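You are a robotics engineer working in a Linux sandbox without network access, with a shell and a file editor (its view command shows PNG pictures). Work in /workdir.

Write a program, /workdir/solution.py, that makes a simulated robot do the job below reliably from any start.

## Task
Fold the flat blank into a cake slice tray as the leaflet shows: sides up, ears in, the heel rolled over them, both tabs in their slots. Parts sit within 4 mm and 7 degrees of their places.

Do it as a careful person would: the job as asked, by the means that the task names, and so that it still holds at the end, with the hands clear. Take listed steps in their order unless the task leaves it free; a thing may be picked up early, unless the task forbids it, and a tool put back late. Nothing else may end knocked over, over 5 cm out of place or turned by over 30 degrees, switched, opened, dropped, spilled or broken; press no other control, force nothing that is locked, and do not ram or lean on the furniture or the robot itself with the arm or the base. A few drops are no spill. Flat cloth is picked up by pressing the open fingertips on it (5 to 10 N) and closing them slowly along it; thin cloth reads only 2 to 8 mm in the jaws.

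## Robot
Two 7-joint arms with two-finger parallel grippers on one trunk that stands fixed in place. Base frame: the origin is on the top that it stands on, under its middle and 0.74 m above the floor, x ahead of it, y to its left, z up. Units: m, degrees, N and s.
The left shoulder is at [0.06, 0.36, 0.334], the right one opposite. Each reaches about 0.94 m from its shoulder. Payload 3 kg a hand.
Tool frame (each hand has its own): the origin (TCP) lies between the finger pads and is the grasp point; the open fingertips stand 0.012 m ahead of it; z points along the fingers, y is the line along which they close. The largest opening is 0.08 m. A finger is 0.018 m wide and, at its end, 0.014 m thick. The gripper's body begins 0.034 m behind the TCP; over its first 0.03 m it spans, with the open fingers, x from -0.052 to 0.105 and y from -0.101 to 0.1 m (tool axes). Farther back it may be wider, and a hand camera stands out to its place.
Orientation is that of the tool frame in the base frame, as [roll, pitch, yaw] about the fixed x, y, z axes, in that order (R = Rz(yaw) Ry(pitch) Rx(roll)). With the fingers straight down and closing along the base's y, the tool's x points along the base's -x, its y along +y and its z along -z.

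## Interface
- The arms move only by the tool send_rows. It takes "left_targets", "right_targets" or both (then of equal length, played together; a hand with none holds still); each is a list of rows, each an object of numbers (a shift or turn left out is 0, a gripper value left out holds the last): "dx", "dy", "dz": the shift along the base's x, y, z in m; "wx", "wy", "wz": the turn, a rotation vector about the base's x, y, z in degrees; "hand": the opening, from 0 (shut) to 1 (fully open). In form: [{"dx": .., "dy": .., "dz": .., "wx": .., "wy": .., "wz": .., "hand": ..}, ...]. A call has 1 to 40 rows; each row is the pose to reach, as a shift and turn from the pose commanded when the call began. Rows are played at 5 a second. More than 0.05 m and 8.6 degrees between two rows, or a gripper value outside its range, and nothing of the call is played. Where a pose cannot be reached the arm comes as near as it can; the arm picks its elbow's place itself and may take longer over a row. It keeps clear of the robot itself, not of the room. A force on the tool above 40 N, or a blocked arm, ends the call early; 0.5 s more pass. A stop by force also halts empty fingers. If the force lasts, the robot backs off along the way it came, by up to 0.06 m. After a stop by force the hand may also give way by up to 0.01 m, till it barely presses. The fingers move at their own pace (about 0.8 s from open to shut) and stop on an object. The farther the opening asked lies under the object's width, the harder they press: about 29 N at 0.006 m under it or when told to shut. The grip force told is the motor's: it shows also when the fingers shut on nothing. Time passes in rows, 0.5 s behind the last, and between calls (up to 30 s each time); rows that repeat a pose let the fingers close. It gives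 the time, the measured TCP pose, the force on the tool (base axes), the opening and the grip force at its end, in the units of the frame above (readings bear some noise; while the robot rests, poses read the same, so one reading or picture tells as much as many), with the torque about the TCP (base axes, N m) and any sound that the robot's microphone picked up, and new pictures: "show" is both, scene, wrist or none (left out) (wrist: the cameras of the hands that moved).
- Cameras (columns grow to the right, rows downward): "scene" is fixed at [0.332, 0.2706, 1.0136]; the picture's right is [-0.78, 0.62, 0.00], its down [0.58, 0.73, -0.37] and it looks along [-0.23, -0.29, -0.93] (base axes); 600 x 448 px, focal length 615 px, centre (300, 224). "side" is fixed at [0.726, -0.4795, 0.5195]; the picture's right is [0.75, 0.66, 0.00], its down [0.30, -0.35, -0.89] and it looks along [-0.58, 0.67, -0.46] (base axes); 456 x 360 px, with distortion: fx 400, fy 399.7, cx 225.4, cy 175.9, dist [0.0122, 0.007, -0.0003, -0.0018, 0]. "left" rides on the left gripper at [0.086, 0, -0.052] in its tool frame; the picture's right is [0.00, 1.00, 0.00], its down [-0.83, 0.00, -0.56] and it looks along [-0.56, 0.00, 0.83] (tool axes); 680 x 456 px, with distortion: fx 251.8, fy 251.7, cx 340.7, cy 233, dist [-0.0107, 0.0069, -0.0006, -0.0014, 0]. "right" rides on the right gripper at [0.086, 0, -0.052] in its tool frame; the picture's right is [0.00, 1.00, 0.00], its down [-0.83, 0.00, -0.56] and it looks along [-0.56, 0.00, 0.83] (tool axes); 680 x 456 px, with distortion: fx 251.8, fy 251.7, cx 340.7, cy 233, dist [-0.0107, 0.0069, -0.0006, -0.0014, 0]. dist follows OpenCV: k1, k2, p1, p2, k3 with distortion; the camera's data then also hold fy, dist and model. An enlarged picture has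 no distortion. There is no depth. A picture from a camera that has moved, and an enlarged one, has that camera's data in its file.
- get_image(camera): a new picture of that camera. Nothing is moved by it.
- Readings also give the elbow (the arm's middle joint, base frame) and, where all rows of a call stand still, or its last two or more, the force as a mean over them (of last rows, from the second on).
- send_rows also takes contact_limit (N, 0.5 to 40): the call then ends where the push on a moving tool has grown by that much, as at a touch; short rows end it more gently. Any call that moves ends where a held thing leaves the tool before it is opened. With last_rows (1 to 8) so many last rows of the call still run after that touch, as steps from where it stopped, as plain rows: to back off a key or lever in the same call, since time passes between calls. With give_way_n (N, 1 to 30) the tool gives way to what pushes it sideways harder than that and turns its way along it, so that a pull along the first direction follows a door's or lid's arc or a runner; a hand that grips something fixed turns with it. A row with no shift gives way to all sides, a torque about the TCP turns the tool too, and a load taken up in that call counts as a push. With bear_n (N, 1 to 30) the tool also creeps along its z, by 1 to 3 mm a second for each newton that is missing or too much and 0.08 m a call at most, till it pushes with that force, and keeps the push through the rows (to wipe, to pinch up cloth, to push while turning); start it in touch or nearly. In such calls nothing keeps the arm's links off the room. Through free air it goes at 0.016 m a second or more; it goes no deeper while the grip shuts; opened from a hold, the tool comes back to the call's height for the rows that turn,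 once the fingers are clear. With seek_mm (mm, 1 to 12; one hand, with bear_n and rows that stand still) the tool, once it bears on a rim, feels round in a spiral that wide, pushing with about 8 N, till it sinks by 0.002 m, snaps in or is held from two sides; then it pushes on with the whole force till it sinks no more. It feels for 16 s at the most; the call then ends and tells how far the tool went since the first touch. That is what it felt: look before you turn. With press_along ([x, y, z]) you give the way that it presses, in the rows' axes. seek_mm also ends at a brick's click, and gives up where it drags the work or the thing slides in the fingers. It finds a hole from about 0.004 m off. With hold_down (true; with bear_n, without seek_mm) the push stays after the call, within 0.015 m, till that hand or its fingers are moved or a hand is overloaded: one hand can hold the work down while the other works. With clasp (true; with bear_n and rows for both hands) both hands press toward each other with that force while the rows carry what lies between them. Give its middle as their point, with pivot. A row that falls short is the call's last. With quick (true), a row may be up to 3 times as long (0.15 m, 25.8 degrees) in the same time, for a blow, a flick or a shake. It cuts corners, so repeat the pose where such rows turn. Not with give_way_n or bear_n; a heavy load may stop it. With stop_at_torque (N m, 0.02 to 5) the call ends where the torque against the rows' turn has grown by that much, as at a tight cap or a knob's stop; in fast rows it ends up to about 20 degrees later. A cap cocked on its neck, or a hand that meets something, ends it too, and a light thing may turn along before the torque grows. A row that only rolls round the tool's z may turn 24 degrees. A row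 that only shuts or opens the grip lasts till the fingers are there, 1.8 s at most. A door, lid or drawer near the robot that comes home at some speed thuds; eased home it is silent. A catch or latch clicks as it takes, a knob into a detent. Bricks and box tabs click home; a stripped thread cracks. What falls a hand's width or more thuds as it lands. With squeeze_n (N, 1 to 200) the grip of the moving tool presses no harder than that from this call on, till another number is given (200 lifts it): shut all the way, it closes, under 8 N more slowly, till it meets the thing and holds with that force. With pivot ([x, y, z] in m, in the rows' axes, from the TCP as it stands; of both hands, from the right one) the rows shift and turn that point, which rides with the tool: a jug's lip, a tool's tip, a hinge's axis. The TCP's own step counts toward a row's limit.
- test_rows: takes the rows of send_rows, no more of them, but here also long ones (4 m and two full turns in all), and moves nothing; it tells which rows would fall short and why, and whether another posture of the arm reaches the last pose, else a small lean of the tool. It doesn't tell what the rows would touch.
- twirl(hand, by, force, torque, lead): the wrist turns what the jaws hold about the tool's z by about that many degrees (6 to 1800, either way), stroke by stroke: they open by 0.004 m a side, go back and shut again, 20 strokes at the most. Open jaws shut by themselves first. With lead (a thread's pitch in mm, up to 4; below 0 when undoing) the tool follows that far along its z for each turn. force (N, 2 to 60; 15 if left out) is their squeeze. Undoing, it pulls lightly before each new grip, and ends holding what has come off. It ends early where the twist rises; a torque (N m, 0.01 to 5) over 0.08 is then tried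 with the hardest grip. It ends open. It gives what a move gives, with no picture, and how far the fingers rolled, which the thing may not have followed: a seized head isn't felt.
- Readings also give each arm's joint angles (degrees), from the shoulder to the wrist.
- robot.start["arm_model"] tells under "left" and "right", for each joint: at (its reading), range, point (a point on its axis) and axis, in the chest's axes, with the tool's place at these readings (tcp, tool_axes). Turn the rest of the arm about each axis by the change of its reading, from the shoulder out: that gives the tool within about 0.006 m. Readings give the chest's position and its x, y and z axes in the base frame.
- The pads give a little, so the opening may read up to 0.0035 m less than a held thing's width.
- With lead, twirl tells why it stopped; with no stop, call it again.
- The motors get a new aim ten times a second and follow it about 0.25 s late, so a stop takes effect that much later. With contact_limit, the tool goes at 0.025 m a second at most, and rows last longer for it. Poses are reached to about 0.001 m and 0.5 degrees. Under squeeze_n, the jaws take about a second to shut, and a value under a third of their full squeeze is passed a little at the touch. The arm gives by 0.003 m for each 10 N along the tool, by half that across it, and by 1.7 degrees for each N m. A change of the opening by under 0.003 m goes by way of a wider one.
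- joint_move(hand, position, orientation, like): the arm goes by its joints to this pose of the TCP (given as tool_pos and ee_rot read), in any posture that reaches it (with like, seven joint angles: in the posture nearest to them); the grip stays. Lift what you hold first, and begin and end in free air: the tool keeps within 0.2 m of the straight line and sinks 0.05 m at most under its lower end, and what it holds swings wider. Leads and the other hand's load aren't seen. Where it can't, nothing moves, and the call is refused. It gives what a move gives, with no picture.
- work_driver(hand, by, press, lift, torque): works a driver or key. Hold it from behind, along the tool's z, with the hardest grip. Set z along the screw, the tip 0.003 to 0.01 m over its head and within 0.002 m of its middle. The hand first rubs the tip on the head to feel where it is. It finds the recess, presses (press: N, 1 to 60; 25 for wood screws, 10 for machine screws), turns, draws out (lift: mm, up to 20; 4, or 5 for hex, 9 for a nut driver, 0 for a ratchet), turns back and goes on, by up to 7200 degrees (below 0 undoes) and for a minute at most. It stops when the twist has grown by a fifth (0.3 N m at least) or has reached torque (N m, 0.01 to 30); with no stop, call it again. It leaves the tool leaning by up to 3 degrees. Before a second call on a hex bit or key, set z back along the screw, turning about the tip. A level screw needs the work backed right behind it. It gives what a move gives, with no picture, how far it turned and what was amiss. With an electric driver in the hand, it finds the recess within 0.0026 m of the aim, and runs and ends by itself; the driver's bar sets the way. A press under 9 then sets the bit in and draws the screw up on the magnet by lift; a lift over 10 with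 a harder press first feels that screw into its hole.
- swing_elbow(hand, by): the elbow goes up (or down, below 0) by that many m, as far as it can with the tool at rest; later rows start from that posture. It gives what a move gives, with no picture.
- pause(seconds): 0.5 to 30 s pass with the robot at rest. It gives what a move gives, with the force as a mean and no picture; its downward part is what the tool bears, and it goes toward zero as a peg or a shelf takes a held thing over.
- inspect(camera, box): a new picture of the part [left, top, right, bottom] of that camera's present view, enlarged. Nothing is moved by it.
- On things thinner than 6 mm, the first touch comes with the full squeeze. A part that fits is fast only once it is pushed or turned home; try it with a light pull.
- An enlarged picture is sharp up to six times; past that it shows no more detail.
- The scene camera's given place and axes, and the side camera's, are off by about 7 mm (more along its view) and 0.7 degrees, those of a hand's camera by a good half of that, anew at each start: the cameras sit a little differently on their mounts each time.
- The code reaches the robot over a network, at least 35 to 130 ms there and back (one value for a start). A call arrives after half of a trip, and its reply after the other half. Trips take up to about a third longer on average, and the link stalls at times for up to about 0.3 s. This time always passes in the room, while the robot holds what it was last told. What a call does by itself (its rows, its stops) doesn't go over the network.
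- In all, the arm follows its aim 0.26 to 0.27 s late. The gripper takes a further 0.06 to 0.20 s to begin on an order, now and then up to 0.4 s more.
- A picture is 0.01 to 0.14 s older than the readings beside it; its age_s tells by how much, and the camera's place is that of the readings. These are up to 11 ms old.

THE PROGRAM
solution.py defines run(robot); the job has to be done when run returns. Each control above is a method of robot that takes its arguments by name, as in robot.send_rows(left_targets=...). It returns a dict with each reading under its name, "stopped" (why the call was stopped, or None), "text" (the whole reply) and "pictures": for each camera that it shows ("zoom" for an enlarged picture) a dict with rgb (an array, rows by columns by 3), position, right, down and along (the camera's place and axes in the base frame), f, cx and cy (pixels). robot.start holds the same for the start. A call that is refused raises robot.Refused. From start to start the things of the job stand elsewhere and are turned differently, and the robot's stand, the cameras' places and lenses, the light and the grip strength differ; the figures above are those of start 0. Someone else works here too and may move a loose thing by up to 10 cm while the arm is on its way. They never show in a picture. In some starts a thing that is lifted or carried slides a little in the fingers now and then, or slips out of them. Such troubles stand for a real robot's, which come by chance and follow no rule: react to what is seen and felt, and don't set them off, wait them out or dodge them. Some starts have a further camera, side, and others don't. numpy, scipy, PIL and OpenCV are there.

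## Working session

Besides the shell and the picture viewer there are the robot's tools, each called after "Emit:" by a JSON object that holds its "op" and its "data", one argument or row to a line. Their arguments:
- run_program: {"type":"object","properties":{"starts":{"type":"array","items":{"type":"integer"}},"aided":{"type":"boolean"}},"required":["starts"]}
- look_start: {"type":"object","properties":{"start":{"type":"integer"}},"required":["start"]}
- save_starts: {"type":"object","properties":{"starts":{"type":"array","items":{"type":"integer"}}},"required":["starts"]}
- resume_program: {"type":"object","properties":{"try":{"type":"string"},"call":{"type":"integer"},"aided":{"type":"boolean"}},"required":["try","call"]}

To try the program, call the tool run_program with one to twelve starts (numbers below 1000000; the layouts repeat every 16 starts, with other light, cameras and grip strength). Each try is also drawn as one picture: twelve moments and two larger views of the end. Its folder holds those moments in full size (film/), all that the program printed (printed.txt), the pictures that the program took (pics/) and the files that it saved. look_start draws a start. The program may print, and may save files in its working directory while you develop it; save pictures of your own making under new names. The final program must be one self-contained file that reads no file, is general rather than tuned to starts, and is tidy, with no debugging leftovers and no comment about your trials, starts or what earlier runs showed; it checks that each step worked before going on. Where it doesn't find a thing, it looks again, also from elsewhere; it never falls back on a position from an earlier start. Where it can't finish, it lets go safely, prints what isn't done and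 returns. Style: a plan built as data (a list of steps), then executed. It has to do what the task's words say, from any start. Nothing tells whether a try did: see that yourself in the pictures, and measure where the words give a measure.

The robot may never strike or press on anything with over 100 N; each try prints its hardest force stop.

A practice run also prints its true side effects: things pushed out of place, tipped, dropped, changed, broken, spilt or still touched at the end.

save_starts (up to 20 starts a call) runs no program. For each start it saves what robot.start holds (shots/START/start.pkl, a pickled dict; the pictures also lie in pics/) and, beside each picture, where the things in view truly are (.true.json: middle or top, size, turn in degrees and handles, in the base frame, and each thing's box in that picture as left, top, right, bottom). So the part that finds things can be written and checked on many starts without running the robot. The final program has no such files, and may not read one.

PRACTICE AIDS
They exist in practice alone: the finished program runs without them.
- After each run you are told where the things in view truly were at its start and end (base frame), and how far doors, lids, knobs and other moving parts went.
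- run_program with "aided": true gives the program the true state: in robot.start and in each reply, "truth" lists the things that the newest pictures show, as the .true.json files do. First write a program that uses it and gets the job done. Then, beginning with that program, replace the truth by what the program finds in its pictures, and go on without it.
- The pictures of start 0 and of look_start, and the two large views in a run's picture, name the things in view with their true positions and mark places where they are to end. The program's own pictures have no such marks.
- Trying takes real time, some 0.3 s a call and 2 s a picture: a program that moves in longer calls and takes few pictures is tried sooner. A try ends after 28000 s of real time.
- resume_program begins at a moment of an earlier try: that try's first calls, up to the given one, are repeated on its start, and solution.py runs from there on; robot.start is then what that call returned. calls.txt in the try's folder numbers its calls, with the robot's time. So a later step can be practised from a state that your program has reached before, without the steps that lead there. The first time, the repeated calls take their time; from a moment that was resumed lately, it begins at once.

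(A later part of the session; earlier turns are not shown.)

```bash
cd /workdir; cat src/e_*.py src/f_*.py
```

```text
# ---------------------------------------------------------------- where the hands go, in the blank's frame

TIP, FINGER, OPEN = .0122, .014, .08                # fingertips ahead of the TCP, a finger's thickness, widest gap
LOW, HOVER, HIGH = .035, .09, .14                   # heights of the fingertips: over the flat card, the walls, a raised flap


def fingers(u, v, z, facing, lean=0):
    """The hand with the middle of its fingertips at (u, v, z), its camera toward facing, leaning back from +u."""
    R = rot(Y, -lean) @ rot(Z, facing) @ rot(X, 180)
    return pose(np.array([u, v, z]) - TIP * R[:, 2], R)


def knuckle(facing, u, z, gap=0, lean=0, v=0):
    """The hand, closing along u, with the outer edge of its front fingertip at (u, v, z)."""
    return fingers(*([u, v, z] - rot(Y, -lean) @ X * (gap / 2 + FINGER)), facing, lean)


def raised(T, z=HOVER):
    return shifted(T, (z + TIP - T[2, 3]) * Z)


def side_crease(k):
    """On a side's crease near the tip, x pointing across it to the floor of the tray."""
    return side_frame(k) @ flat(np.hypot(LENGTH, HALF) - .02, 0, -90 * k)


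def hold_pose(k, facing, u, lean):
    """Open fingers on the floor and the heel wall, out of the way of side k and leaning away from it."""
    return pose([u, -k * .018, THICK + .009 * np.sin(np.radians(lean))], rot(X, k * lean)) @ fingers(0, 0, 0, facing, -.5)


def ear_sweep(k, facing, angles):
    """Poses in which the front finger of the open hand has turned the ear by these angles."""
    poses = []
    for t in np.radians(180 - SLANT + np.asarray(angles)):
        along, ahead = np.array([np.cos(t), np.sin(t)]), np.array([-np.sin(t), np.cos(t)])
        u, v = [0, HALF] + .03 * along - (np.abs(ahead) @ [.006, .008] + .002) * ahead
        poses.append(fingers(u - (OPEN + FINGER) / 2, k * v, .042, facing))
    return poses


def heel_pinch(facing, lean, u=.0015):
    """The fingers astride the rolled heel, leaning about their pads."""
    return about(np.array([u, 0, .046]), Y, -lean) @ fingers(u, 0, .0335, facing)


class Way:
    """Poses that a hand goes through, from a hover on; which way it faces; and what counts against choosing it.

    Where it takes hold of the card, swing is how far it may turn the card before it looks again.
    """

    def __init__(self, poses, facing=0, flaw=0, swing=180):
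        self.poses, self.facing, self.flaw, self.swing = poses, facing, flaw, swing


def drag_ways(spot, facings, flaw, swing):
    """Open fingers that stand on their edges on a flat panel; on the floor of the tray they would slip."""
    poses = [spot @ flat(0, 0, facing) @ fingers(.009 * np.sign(lean), 0, THICK + .0023, 0, lean) for facing in facings for lean in (10, -10)]
    return [Way([raised(T, .06), T], flaw=flaw, swing=swing) for T in poses]


TIP_GRIP = fingers(.165, 0, .0195, 0)
TIP_ENTRY = fingers(.2, 0, .0195, 0)
TIP_WAY = Way([raised(TIP_ENTRY), TIP_ENTRY, TIP_GRIP])
RESTING = .0153                                     # the fingertips are lower than this when the hand lies on the upright sides
ON_CREASE = drag_ways(pose(-.011 * X), (0, 180), 0, 90)
ON_FLAP = drag_ways(pose(-.051 * X), (0, 180), .25, 45) + drag_ways(pose(-.059 * X), (90, -90), .4, 35)
ON_SIDE = {k: drag_ways(side_frame(k) @ pose([.09, k * .022, 0]), (90, -90), .4, 35) for k in (1, -1)}
TAB = .012                                          # a finger here meets one of the tabs

# Ways of the heel hand's knuckle: u, z, gap, lean, v.
RAISE_HEEL = [(-.13, .007, 0, 0, TAB), (-.122, .008, 0, 0, TAB), (-.114, .02, 0, 0, TAB), (-.104, .034, 0, 0, TAB),
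              (-.092, .044, 0, 0, TAB), (-.078, .048, 0, 0, .008), (-.066, .051, 0, 0, .004), (-.056, .0625, 0, 0, 0),
              (-.042, .073, 0, 0, 0), (-.022, .081, .02, 4, 0), (0, .084, .05, 11, 0), (.022, .081, .07, 19, 0),
              (.034, .077, .07, 24, 0)]
ROLL_HEEL = [RAISE_HEEL[-1], (.038, .0747, .05, 24, 0), (.043, .069, .039, 21, 0), (.044, .058, .034, 15, 0),
             (.04, .046, .029, 10, 0), (.034, .036, .023, 5, 0), (.028, .031, .016, 0, 0)]


def side_ways(k):
    """The ways that the tip hand and the heel hand may take while side k is creased, and the handles that are left then."""
    lifting = [side_crease(k) @ knuckle(90 * k, u, z) for u, z in ((-.065, HOVER), (-.065, 0), (.025, .04), (-.04, .08))]
    holds = [(hold_pose(k, facing, u, lean), facing, flaw) for facing in (90, -90)
             for u, lean, flaw in ((-.01, 0, 0), (-.025, 0, .002), (-.01, 14, .002))]
    holding = [Way([raised(T, z), T], facing, flaw + .004 * (z == LOW)) for T, facing, flaw in holds for z in (HOVER, LOW)]
    return [Way(lifting)], holding, ON_FLAP + (ON_SIDE[-1] if k == 1 else [TIP_WAY])


def ears_way(facing):
    left, right = (ear_sweep(k, facing, (-15, 50, 110, 166)) for k in (1, -1))
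    return Way([fingers(-.06, 0, HOVER, facing), raised(left[0], .08), *left, *right[::-1], raised(right[0], .08)], facing)


def heel_way(facing):
    points = (-.136, .06), (-.136, 0), RAISE_HEEL[6], RAISE_HEEL[-1], ROLL_HEEL[3]
    return Way([fingers(-.08, 0, HIGH, facing), *(knuckle(facing, *point) for point in points), heel_pinch(facing, -3)], facing)


SIDE_WAYS = {k: side_ways(k) for k in (1, -1)}
EARS_WAYS, HEEL_WAYS = (([TIP_WAY], [way(facing) for facing in (90, -90)], []) for way in (ears_way, heel_way))

# ---------------------------------------------------------------- planning

ENOUGH = .02        # ease: clearance in m, with 6 degrees to a joint's limit counting as 0.01; more than this gains nothing
ONE_MORE_MOVE = .008


def follow(room, hand, q, poses):
    """Joint angles (n, K, 7) from the postures q along the poses (n, K, 4, 4), and the least ease so far (0: failed)."""
    arm = room.arms[hand]
    track, ease = np.zeros(poses.shape[:2] + (7,)), np.zeros(poses.shape[:2])
    alive, least = np.arange(len(q)), np.full(len(q), ENOUGH)
    for k in range(poses.shape[1]):
        if not len(alive):
            break
        p, there = arm.solve(q, poses[alive, k])
        least = np.minimum(least, np.minimum(room.clear(arm.spheres(p), hand), (arm.margin(p) - 3) / 600))
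        least = np.minimum(least, (np.abs(p[:, None] - arm.balked).max(axis=2).min(axis=1, initial=np.inf) - .06) / 50)
        good = there & (np.abs(p - q).max(axis=1) < .6) & (least > 0)
        alive, q, least = alive[good], p[good], least[good]
        track[alive, k], ease[alive, k] = q, least
    return track, ease


def tracks(room, hand, frames, way):
    """All the ways in which the arm can follow a way given in each of the frames: frame's index, joint angles, ease."""
    poses = frames[:, None] @ np.array(dense(way, .05, 20))
    free = np.flatnonzero(room.clear(placed(poses, HAND), True).min(axis=1) > 0)
    owner, q = room.arms[hand].postures(poses[free, 0]) if len(free) else (free, np.zeros((0, 7)))
    track, ease = follow(room, hand, q, poses[free[owner]])
    done = ease[:, -1] > 0
    return free[owner][done], track[done], ease[done, -1]


def worth(ease):
    """What a margin is worth: little room counts the more against a choice."""
    return ease - 1.5 * np.maximum(.008 - ease, 0)


def choices(room, hand, frames, ways, now, holding=False):
    """For each frame in which the arm can go one of the ways, its best few choices: ease, cost, way, postures on it."""
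    found = {}
    for way in ways:
        for i, track, ease in zip(*tracks(room, hand, frames, way.poses)):
            cost = way.flaw + 3e-4 * np.abs(track[0] - now).sum() + .006 * holding
            found.setdefault(i, []).append((ease, cost, way, track[np.linspace(0, len(track) - 1, 8).round().astype(int)]))
    if holding:
        ease = follow(room, hand, now[None], room.arms[hand].place(now)[None, None])[1]
        found.setdefault(0, []).append((ease[0, 0], 0, ways[0], np.tile(now, (8, 1))))
    return {i: sorted(some, key=lambda choice: choice[1] - worth(choice[0]))[:8] for i, some in found.items()}


class Setup:
    """The place of the card, which hand works at its tip, the heel hand's way, and the postures that both begin in."""

    def __init__(self, ways, frame, tip, way, postures, ease, merit):
        self.ways, self.frame, self.way, self.postures, self.ease, self.merit = ways, frame, way, postures, ease, merit
        self.tip, self.heel, self.facing = tip, OTHER[tip], way.facing


def setups(room, ways, frames, limits, floors, now, gripping=None):
    """The best setup in each frame that has one of more merit than its floor; limits is the ease of the card itself."""
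    best, floors, n = {}, floors.copy(), -len(HAND)
    for tip, toward in (('left', 1), ('right', -1)):
        heel, own = OTHER[tip], np.flatnonzero(frames[:, 1, 0] * toward > -.4)
        at_tip = choices(room, tip, frames[own], ways[0], now[tip], gripping == tip and len(own) == 1)
        own, at_tip = own[list(at_tip)], list(at_tip.values())
        for j, at_heel in choices(room, heel, frames[own], ways[1], now[heel]).items():
            i = own[j]
            pairs = [(min(a[0], b[0], limits[i]), a[1] + b[1], b[2], a[3], b[3]) for a in at_tip[j] for b in at_heel]
            for ease, cost, way, tip_track, heel_track in sorted(pairs, key=lambda pair: pair[1] - worth(pair[0])):
                if worth(ease) - cost <= floors[i]:
                    break
                A, B = room.arms[tip].spheres(tip_track), room.arms[heel].spheres(heel_track)
                A, hand, B = A[:, :n].reshape(-1, 4), A[:, n:].reshape(-1, 4), (B.reshape(-1, 4), B[:, :n].reshape(-1, 4))
                between = min(apart(A, B[0]), apart(hand, B[1]))    # the ways themselves keep the hands apart
                cost += max(.025 - between, 0)
                if between > .013 and ease > 0 and worth(ease) - cost > floors[i]:
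                    floors[i] = worth(ease) - cost
                    best[i] = Setup(ways, frames[i], tip, way, {tip: tip_track[0], heel: heel_track[0]}, ease, floors[i])
    return best


def best_setup(room, card, ways, following, frames, costs, now, gripping=None):
    """The setup of most merit, less its cost, where the card lies (the first frame) or in another; None if there is none.

    A place that also serves the following ways saves moving the card once more; one where no hand can move it is a trap.
    """
    def trap(frame):
        return ways[2] and not any((tracks(room, hand, frame[None], way.poses)[2] > .003).any() for way in ways[2] for hand in HANDS)

    limits = np.minimum(room.clear(placed(frames, card.dots())), room.on_table(moved(frames, PANELS[0][0]))) + .012
    limits[0] += .008                               # the card lies there already
    order = np.array([i for i in np.argsort(costs) if limits[i] > .004], int)
    best, value = None, -1
    for batch in np.array_split(order, len(order) // 150 + 1):
        if not len(batch) or value > ENOUGH - costs[batch[0]] - .004:
            break
        found = setups(room, ways, frames[batch], limits[batch], value + costs[batch], now, gripping)
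        batch, found = batch[list(found)], list(found.values())
        if following and found:
            floors = np.array([setup.merit - ONE_MORE_MOVE for setup in found])
            later = setups(room, following, frames[batch], limits[batch], floors, found[floors.argmax()].postures)
            for j, setup in enumerate(found):
                setup.merit = min(setup.merit, later[j].merit) if j in later else floors[j]
        for i, setup in zip(batch, found):
            if setup.merit - costs[i] > value and not trap(setup.frame):
                best, value = setup, setup.merit - costs[i]
    return best


class Roads:
    """The ways along which the card can slide over the table, on a grid of places of its middle."""

    RANGES = np.arange(-.08, .45, .02), np.arange(-.3, .31, .02), np.arange(0, 360, 10)
    MIDDLE = np.array([.03, 0, 0])
    SWING = np.radians(.15)                         # m of way that a degree of turn counts as

    def __init__(self, room, card, spots):
        self.frames = flat(*grid(*self.RANGES).T) @ pose(-self.MIDDLE)
        gap = np.zeros(len(self.frames))
        for part in np.array_split(np.arange(len(gap)), 10):
            T = self.frames[part]
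            S = placed(T, card.dots())
            hand = np.max([room.clear(placed(T @ spot, HAND), True) for spot in spots], axis=0)
            leaflet, table = room.off_leaflet(S), room.on_table(moved(T, PANELS[0][0]))
            gap[part] = np.min([room.clear(S) + .012, leaflet * 3, leaflet + .002, hand, table + .01], axis=0)
        toll = 1 + (np.maximum(.022 - gap, 0) / .008) ** 2
        shape = [len(r) for r in self.RANGES]
        cell = grid(*map(np.arange, shape))
        edges = []
        for step in grid(*[(-1, 0, 1)] * 3)[14:]:
            a = np.flatnonzero(((cell + step >= 0) & (cell + step < shape))[:, :2].all(axis=1))
            b = np.ravel_multi_index((cell[a] + step).T, shape, mode='wrap')
            edges.append((np.linalg.norm(step * [.02, .02, 10 * self.SWING]) * (toll[a] + toll[b]) / 2, a, b))
        length, a, b = map(np.concatenate, zip(*edges))
        self.graph = coo_matrix((length, (a, b)), shape=(len(gap),) * 2).tocsr()

    def way_length(self, A, B):
        turn = (yaw_of(A) - yaw_of(B) + 180) % 360 - 180
        return np.hypot(np.linalg.norm(moved(A - B, self.MIDDLE[None])[..., 0, :], axis=-1), turn * self.SWING)

    def costs(self, frame):
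        """For each place, the cost of the way from frame, and the place before it on that way."""
        return dijkstra(self.graph, False, self.way_length(self.frames, frame).argmin(), True)

    def routes(self, frame, goal):
        """The best way from frame toward goal, in steps; and then short ways in all directions, the most promising first."""
        (cost, before), off = self.costs(goal), self.way_length(self.frames, frame)
        way = [off.argmin()]
        while before[way[-1]] >= 0:
            way.append(before[way[-1]])
        yield np.array(dense([frame, *self.frames[way[1:-1]], goal], .02, 8)[:16])
        for i in sorted(np.flatnonzero((off > .012) & (off < .05)), key=lambda i: cost[i]):
            yield np.array(dense([frame, self.frames[i]], .02, 8))


def joint_route(room, card, hand, start, goal, other, seed):
    """Postures from start to goal between which the arm can go straight, clear of the room, the card and the other arm."""
    arm, obstacles = room.arms[hand], (room.arms[OTHER[hand]].spheres(other), placed(card.frame, card.dots()))

    def gaps(q):
        S = arm.spheres(q)
        return np.stack(room.gaps(S, hand) + [apart(S, O) for O in obstacles] + [(S[..., 2] - S[..., 3]).min(-1) - .05], axis=-1)

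    def line(a, b):
        return np.linspace(a, b, int(np.abs(b - a).max() / .04) + 2)

    def free(q):
        """Where an end is tighter than is wanted, the way has to gain room as it leaves that end."""
        need = (at_ends + np.abs(q[:, None] - ends).max(axis=-1)[..., None] * wanted * 2).min(axis=1) - .001
        return (gaps(q) >= np.minimum(need, wanted)).all(axis=-1)

    def advance(tree, toward):
        """Grows the tree toward a posture as far as it is free; True if it gets there."""
        nearest = min(tree, key=lambda way: np.abs(way[-1] - toward).sum())
        q = line(nearest[-1], toward)
        blocked = np.flatnonzero(~free(q))
        if not len(blocked) or blocked[0] > 2:
            tree.append(nearest + [q[blocked[0] - 2 if len(blocked) else -1]])
        return not len(blocked)

    def shortened(way):
        for _ in range(40):
            (a, b), (s, t) = np.sort(random.choice(len(way) - 1, 2, replace=False)), random.uniform(size=2)
            p, q = way[a] + s * (way[a + 1] - way[a]), way[b] + t * (way[b + 1] - way[b])
            if free(line(p, q)).all():
                way = way[:a + 1] + [p, q] + way[b + 1:]
        kept = [0]
        while kept[-1] < len(way) - 1:
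            kept.append(next((j for j in range(len(way) - 1, kept[-1] + 1, -1) if free(line(way[kept[-1]], way[j])).all()), kept[-1] + 1))
        return [way[j] for j in kept]

    ends, random = np.array([start, goal]), np.random.default_rng(seed)
    at_ends = gaps(ends)
    if not seed and np.abs(goal - start).max() < .8 and (gaps(line(start, goal)) > np.minimum(at_ends.min(axis=0), .015) - .002).all():
        return [start, goal]
    low, high = np.maximum(ends.min(axis=0) - .7, arm.lo + .1), np.minimum(ends.max(axis=0) + .7, arm.hi - .1)
    for wanted in np.outer([1, .5, .25], [.03, .01, .015, .035, .02, .02]):
        if not seed and free(line(start, goal)).all():
            return [start, goal]
        trees, found = ([[start]], [[goal]]), []
        for i in range(800):
            grown, rest = trees if i % 2 else trees[::-1]
            advance(grown, random.uniform(low, high))
            if len(grown) > 1 and advance(rest, grown[-1][-1]):
                found.append(shortened(trees[0][-1] + trees[1][-1][-2::-1]))
                trees = [[start]], [[goal]]
                if len(found) == 4:
                    break
        if found:
            return min(found, key=lambda way: np.abs(np.diff(way, axis=0)).sum())
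    raise NoWay(f'the {hand} arm has no free way', (hand, goal))
```

```bash
cd /workdir; cat src/g_*.py
```

```text
# ---------------------------------------------------------------- the robot

STIFFNESS = 3300                                    # N for each m that an arm gives along its tool


class Rig:
    """The robot's controls, in terms of poses; every move is given from the pose that was last measured."""

    def __init__(self, robot):
        self.robot, self.now = robot, dict(robot.start)
        self.arms = {hand: Arm(self.now['arm_model'][hand], np.array(self.now['chest position']), hand) for hand in HANDS}
        self.mounts = {camera: np.zeros(6) for camera in self.now['pictures']}
        self.clicks = 0

    def call(self, control, **arguments):
        try:
            reply = getattr(self.robot, control)(**arguments)
        except self.robot.Refused as refusal:
            raise NoWay(f'{control} was refused: {refusal}') from None
        self.now.update(reply)
        self.clicks += ''.join(re.findall('heard:.*', reply['text'])).count('click')
        return reply

    def pose(self, hand):
        return pose(self.now[hand + '_tool_pos'], Rotation.from_euler('xyz', self.now[hand + '_ee_rot'], degrees=True).as_matrix())

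    def joints(self, hand):
        return np.radians(self.now[hand + '_joint angles'])

    def force(self, hand):
        return np.array(self.now[hand + '_ft_force'])

    def gap(self, hand):
        return self.now[hand + '_finger_gap']

    def view(self, camera):
        return View(self.call('get_image', camera=camera)['pictures'][camera], self.mounts[camera])

    def play(self, hand, poses, gaps=None, carrying=False, jolts=0, **options):
        """One row for each pose. The rows go on where the card has only come free of the fingers, and after so many jolts."""
        gaps, first, releases = np.broadcast_to(np.nan if gaps is None else gaps, len(poses)), 0, 0 if carrying else 3
        while first < len(poses):
            here, rows = self.pose(hand), []
            for T, gap in zip(poses[first:first + 40], gaps[first:]):
                values = [*(T - here)[:3, 3], *np.degrees(turn_between(here, T)), np.clip(gap / OPEN, 0, 1)]
                rows.append({name: float(x) for name, x in zip(('dx', 'dy', 'dz', 'wx', 'wy', 'wz', 'hand'), values) if not np.isnan(x)})
            stopped = self.call('send_rows', **{hand + '_targets': rows}, **options)['stopped'] or ''
            releases, jolts = releases - ('left the tool' in stopped), jolts - (bool(stopped) and 'left the tool' not in stopped)
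            if min(releases, jolts) < 0:
                raise Stopped(f'the {hand} hand {stopped}')
            row = re.search(r'row (\d+)', stopped)
            first += max(int(row[1]) - 2, 0) if row else 40

    def go(self, hand, *poses, gap=None, step=.025, turn=6, **options):
        """Straight through the poses."""
        self.play(hand, dense([self.pose(hand), *poses], step, turn)[1:], gap, **options)
        if max(np.divide(distance(self.pose(hand), poses[-1]), [.012, 6])) > 1:
            raise Trouble(f'the {hand} hand falls short of its way', (hand, self.joints(hand)))

    def trace(self, hand, frame, facing, points):
        """Leads the knuckle slowly through points (u, z, gap, lean, v) of a frame, from the first one on."""
        rows = np.vstack([np.linspace(a, b, int(np.max(np.abs(np.subtract(b, a)) / [.003, .003, .008, 3, .003])) + 2)[1:]
                          for a, b in zip(points, points[1:])])
        self.play(hand, [frame @ knuckle(facing, *row) for row in rows], rows[:, 2])

    def nudge(self, hand, by, **options):
        self.go(hand, shifted(self.pose(hand), by), **options)

    def jaws(self, hand, gap, **options):
        self.play(hand, [self.pose(hand)] * 5, gap, **options)

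    def press(self, hand, force, farthest=.02):
        """Pushes down, in small steps, till the hand bears that force."""
        lowest = self.pose(hand)[2, 3] - farthest
        for _ in range(20):
            missing = force - self.force(hand)[2]
            if missing < 1.5:
                return
            if self.pose(hand)[2, 3] < lowest:
                break
            self.nudge(hand, -Z * min(.003, missing / 4000), jolts=1)
        raise Trouble(f'the {hand} hand finds nothing to press on')

    def unload(self, hand):
        """Takes back what the arm has given while it pressed down, so that the hand stays where it is without a load."""
        if self.force(hand)[2] > 3:
            self.nudge(hand, Z * (self.force(hand)[2] / STIFFNESS + .0005))

    def skim(self, hand, T):
        """Lowers the fingertips to within a mm of the table, over the pose T, but not onto it: there they would judder."""
        self.go(hand, raised(T, .007))
        self.go(hand, raised(T, .0025), step=.002, jolts=1)
        for _ in range(8):
            if self.force(hand)[2] > 1.8:
                self.nudge(hand, .0006 * Z)
            elif self.pose(hand)[2, 3] > TIP + .00105:
                self.nudge(hand, -Z * max(.0005, self.pose(hand)[2, 3] - TIP - .0012), jolts=1)
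        if self.pose(hand)[2, 3] > TIP + THICK:
            raise Trouble(f'the {hand} hand does not get down to the table', (hand, self.joints(hand)))

    def touch(self, hand, way, force, farthest):
        """Creeps that way till the hand pushes with about that force."""
        start, idle = self.pose(hand)[:3, 3], self.force(hand)
        for _ in range(5):
            self.play(hand, [self.pose(hand)] * 6, bear_n=force, press_along=way.tolist())
            if (self.pose(hand)[:3, 3] - start) @ way > farthest:
                break
            if (idle - self.force(hand)) @ way > force / 2:
                return
        raise Trouble(f'the {hand} hand does not meet the edge of the card')

    def toward(self, hand, goal):
        """Goes straight to a pose, or as far toward it as the arm can."""
        arm, q, last = self.arms[hand], self.joints(hand)[None], self.pose(hand)
        for T in dense([last, goal], .01)[1:]:
            q, there = arm.solve(q, T)
            if not there[0] or arm.margin(q)[0] < min(3, arm.margin(self.joints(hand)) - .5):
                break
            last = T
        if distance(last, self.pose(hand))[0] > .003:
            self.play(hand, dense([self.pose(hand), last], .025)[1:])

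    def lift(self, hand, z=HOVER):
        self.unload(hand)
        if self.pose(hand)[2, 3] < z + TIP:
            self.toward(hand, raised(self.pose(hand), z))

    def hop(self, hand, q):
        T = self.arms[hand].place(q)
        reply = self.call('joint_move', hand=hand, position=T[:3, 3].tolist(), like=np.degrees(q).tolist(),
                          orientation=Rotation.from_matrix(T[:3, :3]).as_euler('xyz', degrees=True).tolist())
        if reply['stopped']:
            raise Trouble(f'the {hand} arm {reply["stopped"]}')
        if np.abs(self.joints(hand) - q).max() > .3:
            raise NoWay(f'the {hand} arm took another posture')

    def travel(self, room, card, hand, goal):
        """Takes the arm to a posture through free air, in hops that are short enough to be nearly straight."""
        self.lift(hand)
        for attempt in range(3):
            if np.abs(self.joints(hand) - goal).max() < .02:
                return
            way = joint_route(room, card, hand, self.joints(hand), goal, self.joints(OTHER[hand]), attempt)
            try:
                for a, b in zip(way, way[1:]):
                    hops = np.abs((b - a) * [1.3, 1.3, 1.3, 1.3, 1, 1, .6]).max() * (1 + attempt) / 1.1
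                    for q in np.linspace(a, b, int(hops) + 2)[1:]:
                        self.hop(hand, q)
                return
            except NoWay:
                continue
        raise NoWay(f'the {hand} arm does not get to its posture', (hand, goal))
```

```bash
cd /workdir; cat src/h_*.py
```

```text
# ---------------------------------------------------------------- the job

PLACE = [.01, .01, 4]                               # how far the card's place may be off before a look
SIDES, EARS, FLAP_FOLDS = slice(0, 2), slice(2, 4), slice(4, 7)
KNOWN = 1e-3                                        # the doubt of a fold that has not been touched
SPRUNG = 57                                         # the angle that a creased side springs back to
FLAP_SHAPES = (0, 0, 0), (0, 14, 6), (10, 30, 7), (19, 47, 7), (32, 43, 8), (44, 50, 8), (50, 60, 42), (90, 90, 90)


class Job:
    def __init__(self, robot):
        self.rig = Rig(robot)
        self.room = Room(self.rig.arms)
        self.card = Card([.2, 0, 0])
        self.loose = np.full(7, KNOWN)              # how far each fold may be off before a look
        self.at_work = slice(0, 0), ()              # the folds that are being made, and the angles that they may be left at
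        self.gripping = None                        # the hand that pinches the sides at the tip
        self.setup = None

    # ------------------------------------------------------------ moving the arms

    def postures(self):
        return {hand: self.rig.joints(hand) for hand in HANDS}

    def park(self, hand):
        self.let_go(hand)
        self.rig.travel(self.room, self.card, hand, self.rig.arms[hand].parked)

    def make_room(self, hand, track):
        other = OTHER[hand]
        if apart(self.rig.arms[hand].spheres(track), self.rig.arms[other].spheres(self.rig.joints(other))).min() < .035:
            self.park(other)

    def take_up(self, hand, track):
        """Takes the arm to the first posture of a track; the other arm makes room for the whole track if it has to."""
        self.let_go(hand)
        self.make_room(hand, track)
        try:
            self.rig.travel(self.room, self.card, hand, track[0])
        except NoWay:
            self.park(OTHER[hand])
            self.rig.travel(self.room, self.card, hand, track[0])

    def overlook(self, hand, height, earlier):
        """Takes a hand to where its camera sees the whole card, and notes that pose, which is unlike the earlier ones."""
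        middle, now = moved(self.card.frame, Roads.MIDDLE[None])[0], self.rig.joints(hand)
        ahead, aside, bearing = grid(np.arange(-.03, .19, .035), np.arange(-.16, .17, .04), np.arange(0, 360, 30)).T
        frames = flat(0 * bearing + middle[0], middle[1], bearing) @ flat(ahead, aside, 0)
        owner, track, ease = tracks(self.room, hand, frames, [fingers(0, 0, height, 0)])
        if not len(owner):
            raise Trouble(f'the {hand} hand cannot get over the card')
        on_the_way = self.room.clear(self.rig.arms[hand].spheres(np.linspace(now, track[:, 0], 6)[1:]), hand).min(axis=0)
        value = 2 * ease + np.clip(on_the_way, -.01, .05) - .004 * np.abs(track[:, 0] - now) @ [1, 1, 1, 1, 1, 1, .2]
        value -= (.05 if earlier else .15) * np.hypot(ahead - .03, aside)[owner]
        for T in earlier:
            value += 1.5e-4 * np.minimum(np.abs((bearing[owner] - yaw_of(T) + 180) % 360 - 180), 90)
            value += .12 * np.minimum(np.linalg.norm((frames[owner] - T)[:, :2, 3], axis=1), .16)
        self.take_up(hand, track[value.argmax()])
        earlier.append(self.rig.pose(hand))

    # ------------------------------------------------------------ looking

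    def fixed_views(self):
        return [self.rig.view(camera) for camera in self.rig.mounts if camera not in HANDS]

    def measure(self, views, place=None, widely=False):
        """Fits the card to the views, widely also from other angles of the folds at work, and takes the best that they bear out.

        The first view is that of the hand that works next; the others may shift a little to agree with it.
        """
        best, (which, others) = (0,), self.at_work
        for angles in (None, *others) if widely else (None,):
            card, loose = Card(self.card.state[:3] if place is None else place, self.card.folds), self.loose.copy()
            if angles is not None:
                card.folds[which], loose[which] = angles, 12
            seen = views[:1] + [view.adrift() for view in views[1:]]
            card, doubt, length, patches = fit(seen, card, np.r_[PLACE, loose], [view.mount for view in seen[1:]], (.001, .15))
            value = patches + 5 * (angles is None)
            if value > best[0] and length > .1 and max(doubt[:3] / [.0015, .0015, .6]) < 1 and stray(seen, card) < .05:
                best = value, card, np.minimum(loose, np.maximum(doubt[3:] * 4, 2))
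        if len(best) > 1:
            self.card, self.loose = best[1:]
        return len(best) > 1

    def seek(self, views):
        place, score = find_card(views, self.card)
        if score > .45:
            self.card.state[:3] = place
        return score > .45

    def sight(self, views, widely):
        """Measures the card where it is believed to be, else nearby, else wherever one of the views shows it."""
        if self.measure(views, widely=widely) or self.measure(views[:1], widely=True):
            return True
        return any(self.measure([view], find_card([view], self.card, nearby)[0], True) for nearby in (True, False) for view in views)

    def look(self, *hands, widely=False):
        if not self.sight([self.rig.view(hand) for hand in hands], widely):
            raise Trouble('the card is not where it was')

    def look_around(self):
        """Finds the card wherever it lies: with the hands where they are, then with the fixed cameras and from elsewhere."""
        views, earlier = [self.rig.view(hand) for hand in HANDS], []
        for eye in HANDS * 2:
            if self.sight(views, True):
                return
            self.park(OTHER[eye])
            self.seek(self.fixed_views())
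            self.overlook(eye, .19, earlier)
            views = [self.rig.view(eye)]
        if not self.sight(views, True):
            raise Trouble('the card is not to be seen')

    def watch_leaflet(self, views):
        """Notes where the leaflet stands; once that is known, only a clear sight of it nearby counts."""
        leaflet, score = find_leaflet(views)
        seen = score > .5 if self.room.leaflet is None else score > .75 and distance(leaflet, self.room.leaflet)[0] < .13
        if seen:
            half, depth = Room.LEAFLET[:2]
            self.room.leaflet = leaflet
            self.room.note_on_table(moved(leaflet, np.array([[depth, half, 0], [depth, -half, 0]])))
        return self.room.leaflet is not None

    def survey(self):
        """Finds the leaflet and the blank, from the fixed cameras and, failing that, from high over the table."""
        rig = self.rig
        for hand in HANDS:
            if rig.pose(hand)[2, 3] > HIGH + .05:
                rig.lift(hand, .32)
        views = self.fixed_views()
        for lookout in [(hand, facing) for facing in (180, 0) for hand in HANDS] + [None]:
            if self.watch_leaflet(views) & self.seek(views) or lookout is None:
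                break
            hand, facing = lookout
            self.park(OTHER[hand])
            owner, track, ease = tracks(self.room, hand, flat(*grid([.2, .26], [-.06, 0, .06], [facing]).T), [fingers(0, 0, .31, 0)])
            self.take_up(hand, track[(ease - .002 * np.abs(track[:, 0] - rig.joints(hand)).sum(axis=1)).argmax()])
            views = self.fixed_views() + [rig.view(hand)]
        if not self.seek(views):
            raise Trouble('the blank is not to be seen')
        if self.room.leaflet is None:
            self.room.leaflet = flat(1, 0, 0)

    def calibrate(self):
        """Looks at the flat blank from three sides with each hand, and so finds how all the cameras really sit."""
        rig, views = self.rig, []
        for hand in HANDS:
            earlier = []
            for height in (.19, .12, .15):
                self.overlook(hand, height, earlier)
                views.append(rig.view(hand))
                if len(views) == 1 and not self.seek(views):
                    self.survey()
                    raise Trouble('the blank was not where it was expected')
        fixed = self.fixed_views()
        mounts = list(rig.mounts.values())
        for mount in mounts:
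            mount[:] = 0
        self.card = fit(views + fixed, self.card, np.r_[PLACE, self.loose], mounts, (.004, .4), (20, 12, 7, 3, 2, 2))[0]
        if max(stray([view], self.card) for view in views) > .03:
            self.survey()
            raise Trouble('the blank did not lie still')
        self.watch_leaflet(views + fixed)
        self.room.note_on_table(moved(self.card.frame, self.card.dots()[:, :3]))

    # ------------------------------------------------------------ moving the card

    def pinch(self, hand):
        self.rig.jaws(hand, 0, squeeze_n=11)
        self.expect(SIDES, 90, 3)
        if not .009 < self.rig.gap(hand) < .026:
            raise Trouble(f'the sides are not between the fingers (gap {self.rig.gap(hand):.3f} m)')

    def grip(self, hand):
        """Pinches the sides upright at the tip, from the hover over the entry, or anew if the card has slid in the fingers."""
        rig = self.rig
        if self.gripping == hand and max(np.divide(distance(raised(rig.pose(hand)), self.card.frame @ raised(TIP_GRIP)), [.006, 5])) > 1:
            self.let_go(hand)
            self.look(hand, OTHER[hand])
        if self.gripping != hand:
            rig.go(hand, *self.card.frame @ TIP_WAY.poses[:2], gap=OPEN)
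            self.gripping = hand
            rig.go(hand, self.card.frame @ TIP_GRIP, step=.008)
            self.pinch(hand)

    def pin(self, force):
        """Lays the tip hand on the top edges of the sides and presses; what it bears by friction alone would fade."""
        for _ in range(8):
            self.rig.press(self.gripping, force)
            if self.rig.pose(self.gripping)[2, 3] < RESTING + TIP:
                return
            self.rig.call('pause', seconds=1.5)
        raise Trouble('the tip hand does not come to rest on the sides')

    def let_go(self, hand):
        """Takes a hand off the card. The sides spring out against the open fingers, so these back off the tip first."""
        rig = self.rig
        if self.setup and hand == self.setup.heel and self.setup.ways is HEEL_WAYS:
            rig.lift(hand, HIGH)
        if self.gripping == hand:
            rig.unload(hand)
            rig.jaws(hand, OPEN, squeeze_n=200)
            self.expect(SIDES, SPRUNG, 15)
            if self.card.folds[EARS].min() > 95:
                self.expect(EARS, 88, 10)
            rig.lift(hand, .0195)
            rig.toward(hand, rig.pose(hand) @ np.linalg.inv(TIP_GRIP) @ TIP_ENTRY)
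            self.gripping = None
        rig.lift(hand)

    def reach(self, hand, q, way, frames, approach):
        """How far along the frames the arm can take the card from each posture q, and leave it: track, frames passed, ease."""
        poses, n = np.array([*approach, *frames @ way.poses[-1]]), len(approach)
        tracks, eases = follow(self.room, hand, q, np.broadcast_to(poses, (len(q), *poses.shape)))
        for track, ease in zip(tracks, eases):
            passed = np.flatnonzero(ease[n:] > 0)
            leaving = frames[passed, None] @ np.array(dense(way.poses[-2:], .02)[-2::-1])
            passed = passed[follow(self.room, hand, track[n + passed], leaving)[1][:, -1] > 0]
            if passed.any():
                yield track[:n + passed[-1] + 1], frames[:passed[-1] + 1], ease[n + passed[-1]]

    def leg(self, frames, ways):
        """The hand and the handle that best take the card on along the frames: hand, way, track and the frames passed, or None."""
        best = None
        for hand, way in itertools.product(HANDS, ways):
            arm, now, approach = self.rig.arms[hand], self.rig.joints(hand), frames[0] @ np.array(dense(way.poses, .04)[:-1])
            q = np.r_[arm.postures(approach[:1])[1], arm.solve(now[None], approach[0], 12)[0]]
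            within = np.cumprod([distance(T, frames[0])[1] < way.swing for T in frames]).sum()
            for track, passed, ease in self.reach(hand, q, way, frames[:within], approach):
                value = (1 - way.flaw) * len(passed) / len(frames) + 15 * ease - .02 * np.abs(track[0] - now).sum()
                if not best or value > best[0]:
                    best = value, hand, way, track, passed
        return best and best[1:]

    def slide(self, hand, frames, **options):
        """Moves the hand that has hold of the card, so that the card goes through the frames."""
        grasp = np.linalg.inv(self.card.frame) @ self.rig.pose(hand)
        try:
            self.rig.go(hand, *frames[1:] @ grasp, **options)
        finally:
            self.card.put(self.rig.pose(hand) @ np.linalg.inv(grasp))

    def drag(self, hand, way, frames):
        """Presses the open fingers on the flap and slides the card through the frames."""
        rig = self.rig
        rig.go(hand, *(self.card.frame @ shifted(way.poses[-1], z * Z) for z in (.03, .002)), gap=OPEN)
        rig.press(hand, 9)
        with suppress(Stopped):
            self.slide(hand, frames, step=.004, turn=2)
        rig.lift(hand)
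        self.look(hand)

    def carry(self, hand, frames):
        """Slides the tray through the frames by its tip; if it slides in the fingers, they let go and look."""
        self.rig.unload(hand)
        gap = self.rig.gap(hand)
        self.slide(hand, frames, step=.012, turn=3, carrying=True)
        if abs(self.rig.gap(hand) - gap) > .002:
            self.let_go(hand)
            self.look(hand)

    def move_on(self, routes, handles):
        """Takes the card some way along the first route that it can go, by the hand that holds it or else by the best handle."""
        rig = self.rig
        for frames in routes:
            hand = self.gripping
            for track, passed, _ in self.reach(hand, rig.joints(hand)[None], TIP_WAY, frames, []) if hand else ():
                self.make_room(hand, track)
                return self.carry(hand, passed)
            leg = self.leg(frames, handles)
            if leg:
                break
        else:
            raise Trouble('no hand can move the card from where it lies')
        hand, way, track, frames = leg
        self.let_go(OTHER[hand])
        if self.gripping or np.abs(track[0] - rig.joints(hand)).max() > .3:
            self.take_up(hand, track)
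            self.look(hand)
        if distance(self.card.frame, frames[0])[0] > .01:
            return
        if way is TIP_WAY:
            self.grip(hand)
            self.carry(hand, frames)
        else:
            self.make_room(hand, track)
            self.drag(hand, way, frames)

    def handles(self):
        """The ways in which a hand can take hold of the card, folded as it is."""
        (left, right), flap = self.card.folds[SIDES], self.card.folds[FLAP_FOLDS].sum()
        usable = [([TIP_WAY], min(left, right) > 45), (ON_FLAP, flap < 13), (ON_CREASE, max(left, right) < 10),
                  (ON_SIDE[1], left < 10), (ON_SIDE[-1], right < 10)]
        return [way for ways, there in usable if there for way in ways]

    def arrange(self, ways, following):
        """Moves the card to a place where both hands can work along these ways, and takes the arms there."""
        def here():
            return best_setup(self.room, self.card, ways, following, self.card.frame[None], np.zeros(1), self.postures(), self.gripping)

        rig, setup = self.rig, here()
        if not setup or setup.merit < (.012 if following else .007):
            handles = self.handles()
            roads = Roads(self.room, self.card, [way.poses[-1] for way in handles])
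            costs = np.r_[0, .003 + .012 * roads.costs(self.card.frame)[0]]
            goal = best_setup(self.room, self.card, ways, following, np.r_[self.card.frame[None], roads.frames], costs, self.postures())
            if not goal and not setup:
                raise Trouble('there is no place where both hands can work')
            for _ in range(40 if goal else 0):
                left = roads.way_length(self.card.frame, goal.frame)
                if setup and (setup.merit > goal.merit - .003 or left < .006):
                    break
                self.move_on(roads.routes(self.card.frame, goal.frame), handles)
                setup = here()
            if not setup:
                raise Trouble('the card does not get to its place')
        keeps = np.array_equal(setup.postures[setup.tip], rig.joints(setup.tip))
        self.let_go(setup.heel)
        if not keeps:
            self.take_up(setup.tip, setup.postures[setup.tip][None])
        rig.travel(self.room, self.card, setup.heel, setup.postures[setup.heel])
        self.look(setup.heel, setup.tip)
        if max(np.divide(distance(self.card.frame, setup.frame), [.012, 6])) > 1:
            raise Trouble('the card is not where the hands expect it')
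        self.setup = setup

    # ------------------------------------------------------------ folding

    def expect(self, which, angles, loose):
        self.card.folds[which], self.loose[which] = angles, loose

    def take_stations(self, ways, following=None):
        """Has both hands ready for these ways, the heel hand hovering, and the card freshly measured."""
        if not self.setup or self.setup.ways is not ways:
            self.arrange(ways, following)
        return self.setup.tip, self.setup.heel, self.setup.facing

    def hover(self):
        """Takes the heel hand up and back to where its way begins, and measures the card."""
        setup, start = self.setup, self.card.frame @ self.setup.way.poses[0]
        self.rig.lift(setup.heel, start[2, 3] - TIP)
        self.rig.go(setup.heel, start)
        self.look(setup.heel, setup.tip, widely=True)

    def pick_up_edge(self, hand, crease, facing, width, radius):
        """Lifts a flat panel by the friction of a finger's back on its edge, far enough to stay up a little."""
        rig, inward = self.rig, crease[:3, 0]
        start = crease @ knuckle(facing, -width - .005, .075)
        rig.go(hand, start, gap=0)
        rig.skim(hand, start)
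        rig.touch(hand, inward, 4.5, .012)
        for first, last, lean in ((0, 26, 0), (26, 54, 33)):
            t, here = np.radians(np.linspace(first, last, 23)), rig.pose(hand)
            arc = radius * (np.outer(np.cos(t[0]) - np.cos(t), inward) + np.outer(np.sin(t) - np.sin(t[0]), Z))
            way = inward * np.cos(np.radians(lean)) - Z * np.sin(np.radians(lean))
            rig.play(hand, [shifted(here, d) for d in arc[1:]], bear_n=4.5, press_along=way.tolist())
        rig.nudge(hand, -inward * .012 + Z * .004, step=.004)
        rig.go(hand, crease @ knuckle(facing, -width - .008, .05), step=.008)

    def fold_side(self, k):
        """Creases a side past upright, so that it stays up."""
        rig, i = self.rig, (1 - k) // 2
        tip, heel, _ = self.take_stations(SIDE_WAYS[k], SIDE_WAYS[-1] if k == 1 else None)
        self.at_work = i, (0, 20, 40, SPRUNG)
        over, hold = self.card.frame @ self.setup.way.poses
        rig.go(heel, over, shifted(hold, .002 * Z), gap=OPEN)
        rig.press(heel, 24)
        rig.go(tip, self.card.frame @ side_crease(k) @ knuckle(90 * k, -WALL - .005, HOVER), gap=0)
        self.look(tip, heel)
        for _ in range(3):
            if distance(self.card.frame @ self.setup.way.poses[-1], hold)[0] > .008:
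                raise Trouble('the blank has moved')
            if self.card.folds[i] < 14:
                self.expect(i, 18, 15)
                self.pick_up_edge(tip, self.card.frame @ side_crease(k), 90 * k, WALL, WALL)
                self.look(tip, heel, widely=True)
        if self.card.folds[i] < 14:
            raise Trouble('the side did not come up')
        crease, t = self.card.frame @ side_crease(k), np.radians(np.linspace(self.card.folds[i], 70, 8))
        edge = WALL * np.c_[-np.cos(t), np.sin(t)]
        way = np.r_[edge - np.c_[np.full(8, .001), np.linspace(min(.013, edge[0, 1] - .003), .008, 8)], [[0, .047], [.012, .045], [.02, .042]]]
        rig.go(tip, crease @ knuckle(90 * k, way[0, 0] - .005, way[0, 1]), step=.01)
        self.expect(i, 40, 25)
        rig.go(tip, *(crease @ knuckle(90 * k, u, z) for u, z in way), step=.003)
        rig.go(tip, *(crease @ knuckle(90 * k, u, z) for u, z in ((0, .047), (-.045, .05), (-.05, HOVER))), step=.01)
        self.expect(i, SPRUNG, 15)
        self.hover()
        if self.card.folds[i] < 45:
            raise Trouble('the side does not stay up')

    def fold_ear(self, k):
        """With the sides held upright, turns an ear in till it nearly lies on its side, so that it stays across the heel."""
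        rig, i = self.rig, 2 + (1 - k) // 2
        tip, heel, facing = self.take_stations(EARS_WAYS, HEEL_WAYS)
        self.at_work = i, (0, 30, 60, 90)
        self.grip(tip)
        self.pin(20)
        self.look(heel, tip)
        sweep = [self.card.frame @ T for T in ear_sweep(k, facing, np.arange(-15, 172, 6))]
        rig.go(heel, raised(sweep[0], .08), sweep[0], gap=OPEN)
        self.expect(i, 50, 40)
        rig.go(heel, *sweep[1:], *sweep[-3:14:-2])
        self.expect(i, 90, 10)
        self.hover()
        if self.card.folds[i] < 80:
            raise Trouble('the ear does not stay in')

    def raise_heel(self):
        """Swings the flap up over the ears; the sides lean out meanwhile, or the ears would bar the heel wall."""
        rig = self.rig
        tip, heel, facing = self.take_stations(HEEL_WAYS)
        self.at_work = FLAP_FOLDS, FLAP_SHAPES
        self.grip(tip)
        rig.unload(tip)
        rig.jaws(tip, .044)
        self.expect(SIDES, 65, 6)
        rig.press(tip, 15)
        self.look(heel, tip, widely=self.card.folds[FLAP_FOLDS].sum() > 13)
        for _ in range(3):
            if self.card.folds[FLAP_FOLDS].sum() < 13:
                self.expect(FLAP_FOLDS, (0, 12, 6), (2, 10, 4))
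                self.pick_up_edge(heel, self.card.frame @ pose(TAB * Y), facing, FLAP, .065)
                self.look(heel, tip, widely=True)
        if self.card.folds[FLAP_FOLDS].sum() < 13:
            raise Trouble('the flap did not come up')
        rig.go(heel, *(self.card.frame @ knuckle(facing, -.13, z, v=TAB) for z in (.05, .007)), gap=0, step=.015)
        self.expect(FLAP_FOLDS, (25, 35, 8), (25, 20, 8))
        rig.trace(heel, self.card.frame, facing, RAISE_HEEL)
        self.expect(FLAP_FOLDS, (65, 76, 19), (8, 8, 5))
        rig.nudge(tip, .013 * Z)
        self.pinch(tip)
        rig.jaws(tip, rig.gap(tip) + .0033)         # sides that lean in at all would bar the inner wall
        self.pin(18)
        self.expect(slice(0, 4), (88, 88, 106, 106), 3)
        self.look(heel, tip)
        if self.card.folds[4] < 50:
            raise Trouble('the heel wall has not come up')

    def roll_heel(self):
        """Folds the inner wall down over the ears, and ends with the fingers astride the heel."""
        rig, heel, facing = self.rig, self.setup.heel, self.setup.facing
        rig.go(heel, self.card.frame @ knuckle(facing, *ROLL_HEEL[0]), step=.003)
        rig.trace(heel, self.card.frame, facing, ROLL_HEEL)
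        self.expect(FLAP_FOLDS, (90, 104, 57), (2, 5, 8))

    def close_heel(self):
        """Pinches the inner wall flat. Its tabs ride on the floor, so it has to rise a little: the hand rocks it up."""
        rig, heel = self.rig, self.setup.heel
        rocking = [self.card.frame @ heel_pinch(self.setup.facing, lean) for lean in (-3, -3, -3, -1.5, 0, 1.5, 3, 4, 2, 0, -1.5, -3)]
        rig.go(heel, self.card.frame @ heel_pinch(self.setup.facing, -3, .004), step=.01)
        for squeeze in (16, 16, 16, 22, 30):
            rig.play(heel, rocking, 0, jolts=1, squeeze_n=squeeze)
            if rig.gap(heel) < .0075:
                break
        if not .003 < rig.gap(heel) < .009:
            raise Trouble(f'the inner wall does not lie against the heel wall (gap {rig.gap(heel):.4f} m)')
        rig.jaws(heel, .03, squeeze_n=200)
        self.expect(FLAP_FOLDS, 90, 4)

    def set_tabs(self):
        """Brings the tabs over their slots and presses on the top of the heel till both have clicked home."""
        rig, heel = self.rig, self.setup.heel
        top = self.card.frame @ fingers(.0025, 0, WALL + .004, self.setup.facing)
        for _ in range(3):
            self.close_heel()
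            rig.lift(heel, .075)
            rig.go(heel, shifted(top, .008 * Z), gap=0)
            rig.go(heel, top)
            for force in (9, 16):
                rig.press(heel, force, .008)
                if rig.clicks >= 2:
                    return
            rig.lift(heel, .075)
            rig.jaws(heel, .04)
        raise Trouble('the tabs do not click')

    def finish(self):
        self.hover()
        self.let_go(self.setup.tip)
        self.expect(slice(0, 7), FOLDED, 4)
        self.look(*HANDS, widely=True)
        if np.abs(self.card.folds - FOLDED).max() > 7:
            raise Trouble('the tray springs open')
        for hand in HANDS:
            self.rig.lift(hand, HIGH)

    def recover(self, trouble):
        """After trouble: both hands off the card, and the card measured anew."""
        if isinstance(trouble, Trouble) and trouble.balked:
            arm = self.rig.arms[trouble.balked[0]]
            arm.balked = np.vstack([arm.balked, trouble.balked[1]])
        self.withdraw()
        self.setup = None
        if self.room.leaflet is not None:
            self.watch_leaflet(self.fixed_views())
            self.look_around()

    def withdraw(self):
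        for hand in sorted(HANDS, key=lambda hand: hand == self.gripping):
            try:
                self.let_go(hand)
            except Trouble as trouble:
                print('letting go:', trouble)


# What is done, by which method with which arguments, and how many steps to go back after trouble.
PLAN = [('find the blank and the leaflet', Job.survey, (), 0),
        ('measure the blank and the cameras', Job.calibrate, (), 0),
        ('fold the left side up', Job.fold_side, (1,), 0),
        ('fold the right side up', Job.fold_side, (-1,), 0),
        ('turn the left ear in', Job.fold_ear, (1,), 0),
        ('turn the right ear in', Job.fold_ear, (-1,), 0),
        ('raise the heel wall', Job.raise_heel, (), 0),
        ('roll the heel over the ears', Job.roll_heel, (), 1),
        ('press the tabs into their slots', Job.set_tabs, (), 2),
        ('let go and see that the tray holds', Job.finish, (), 3)]
ATTEMPTS = 5


def run(robot, job=None, at=0):
    job, troubles, last = job or Job(robot), [0] * len(PLAN), None
    while at < len(PLAN):
        name, step, arguments, back = PLAN[at]
        try:
            if last:
                job.recover(last)
            step(job, *arguments)
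            at, last = at + 1, None
        except Exception as trouble:
            print(f'{name}: {trouble}')
            troubles[at] += 1
            if troubles[at] == ATTEMPTS:
                break
            at, last = at - back, trouble
    else:
        print('the tray is folded')
        return
    job.withdraw()
    print('not done:', '; '.join(entry[0] for entry in PLAN[at:]))
```

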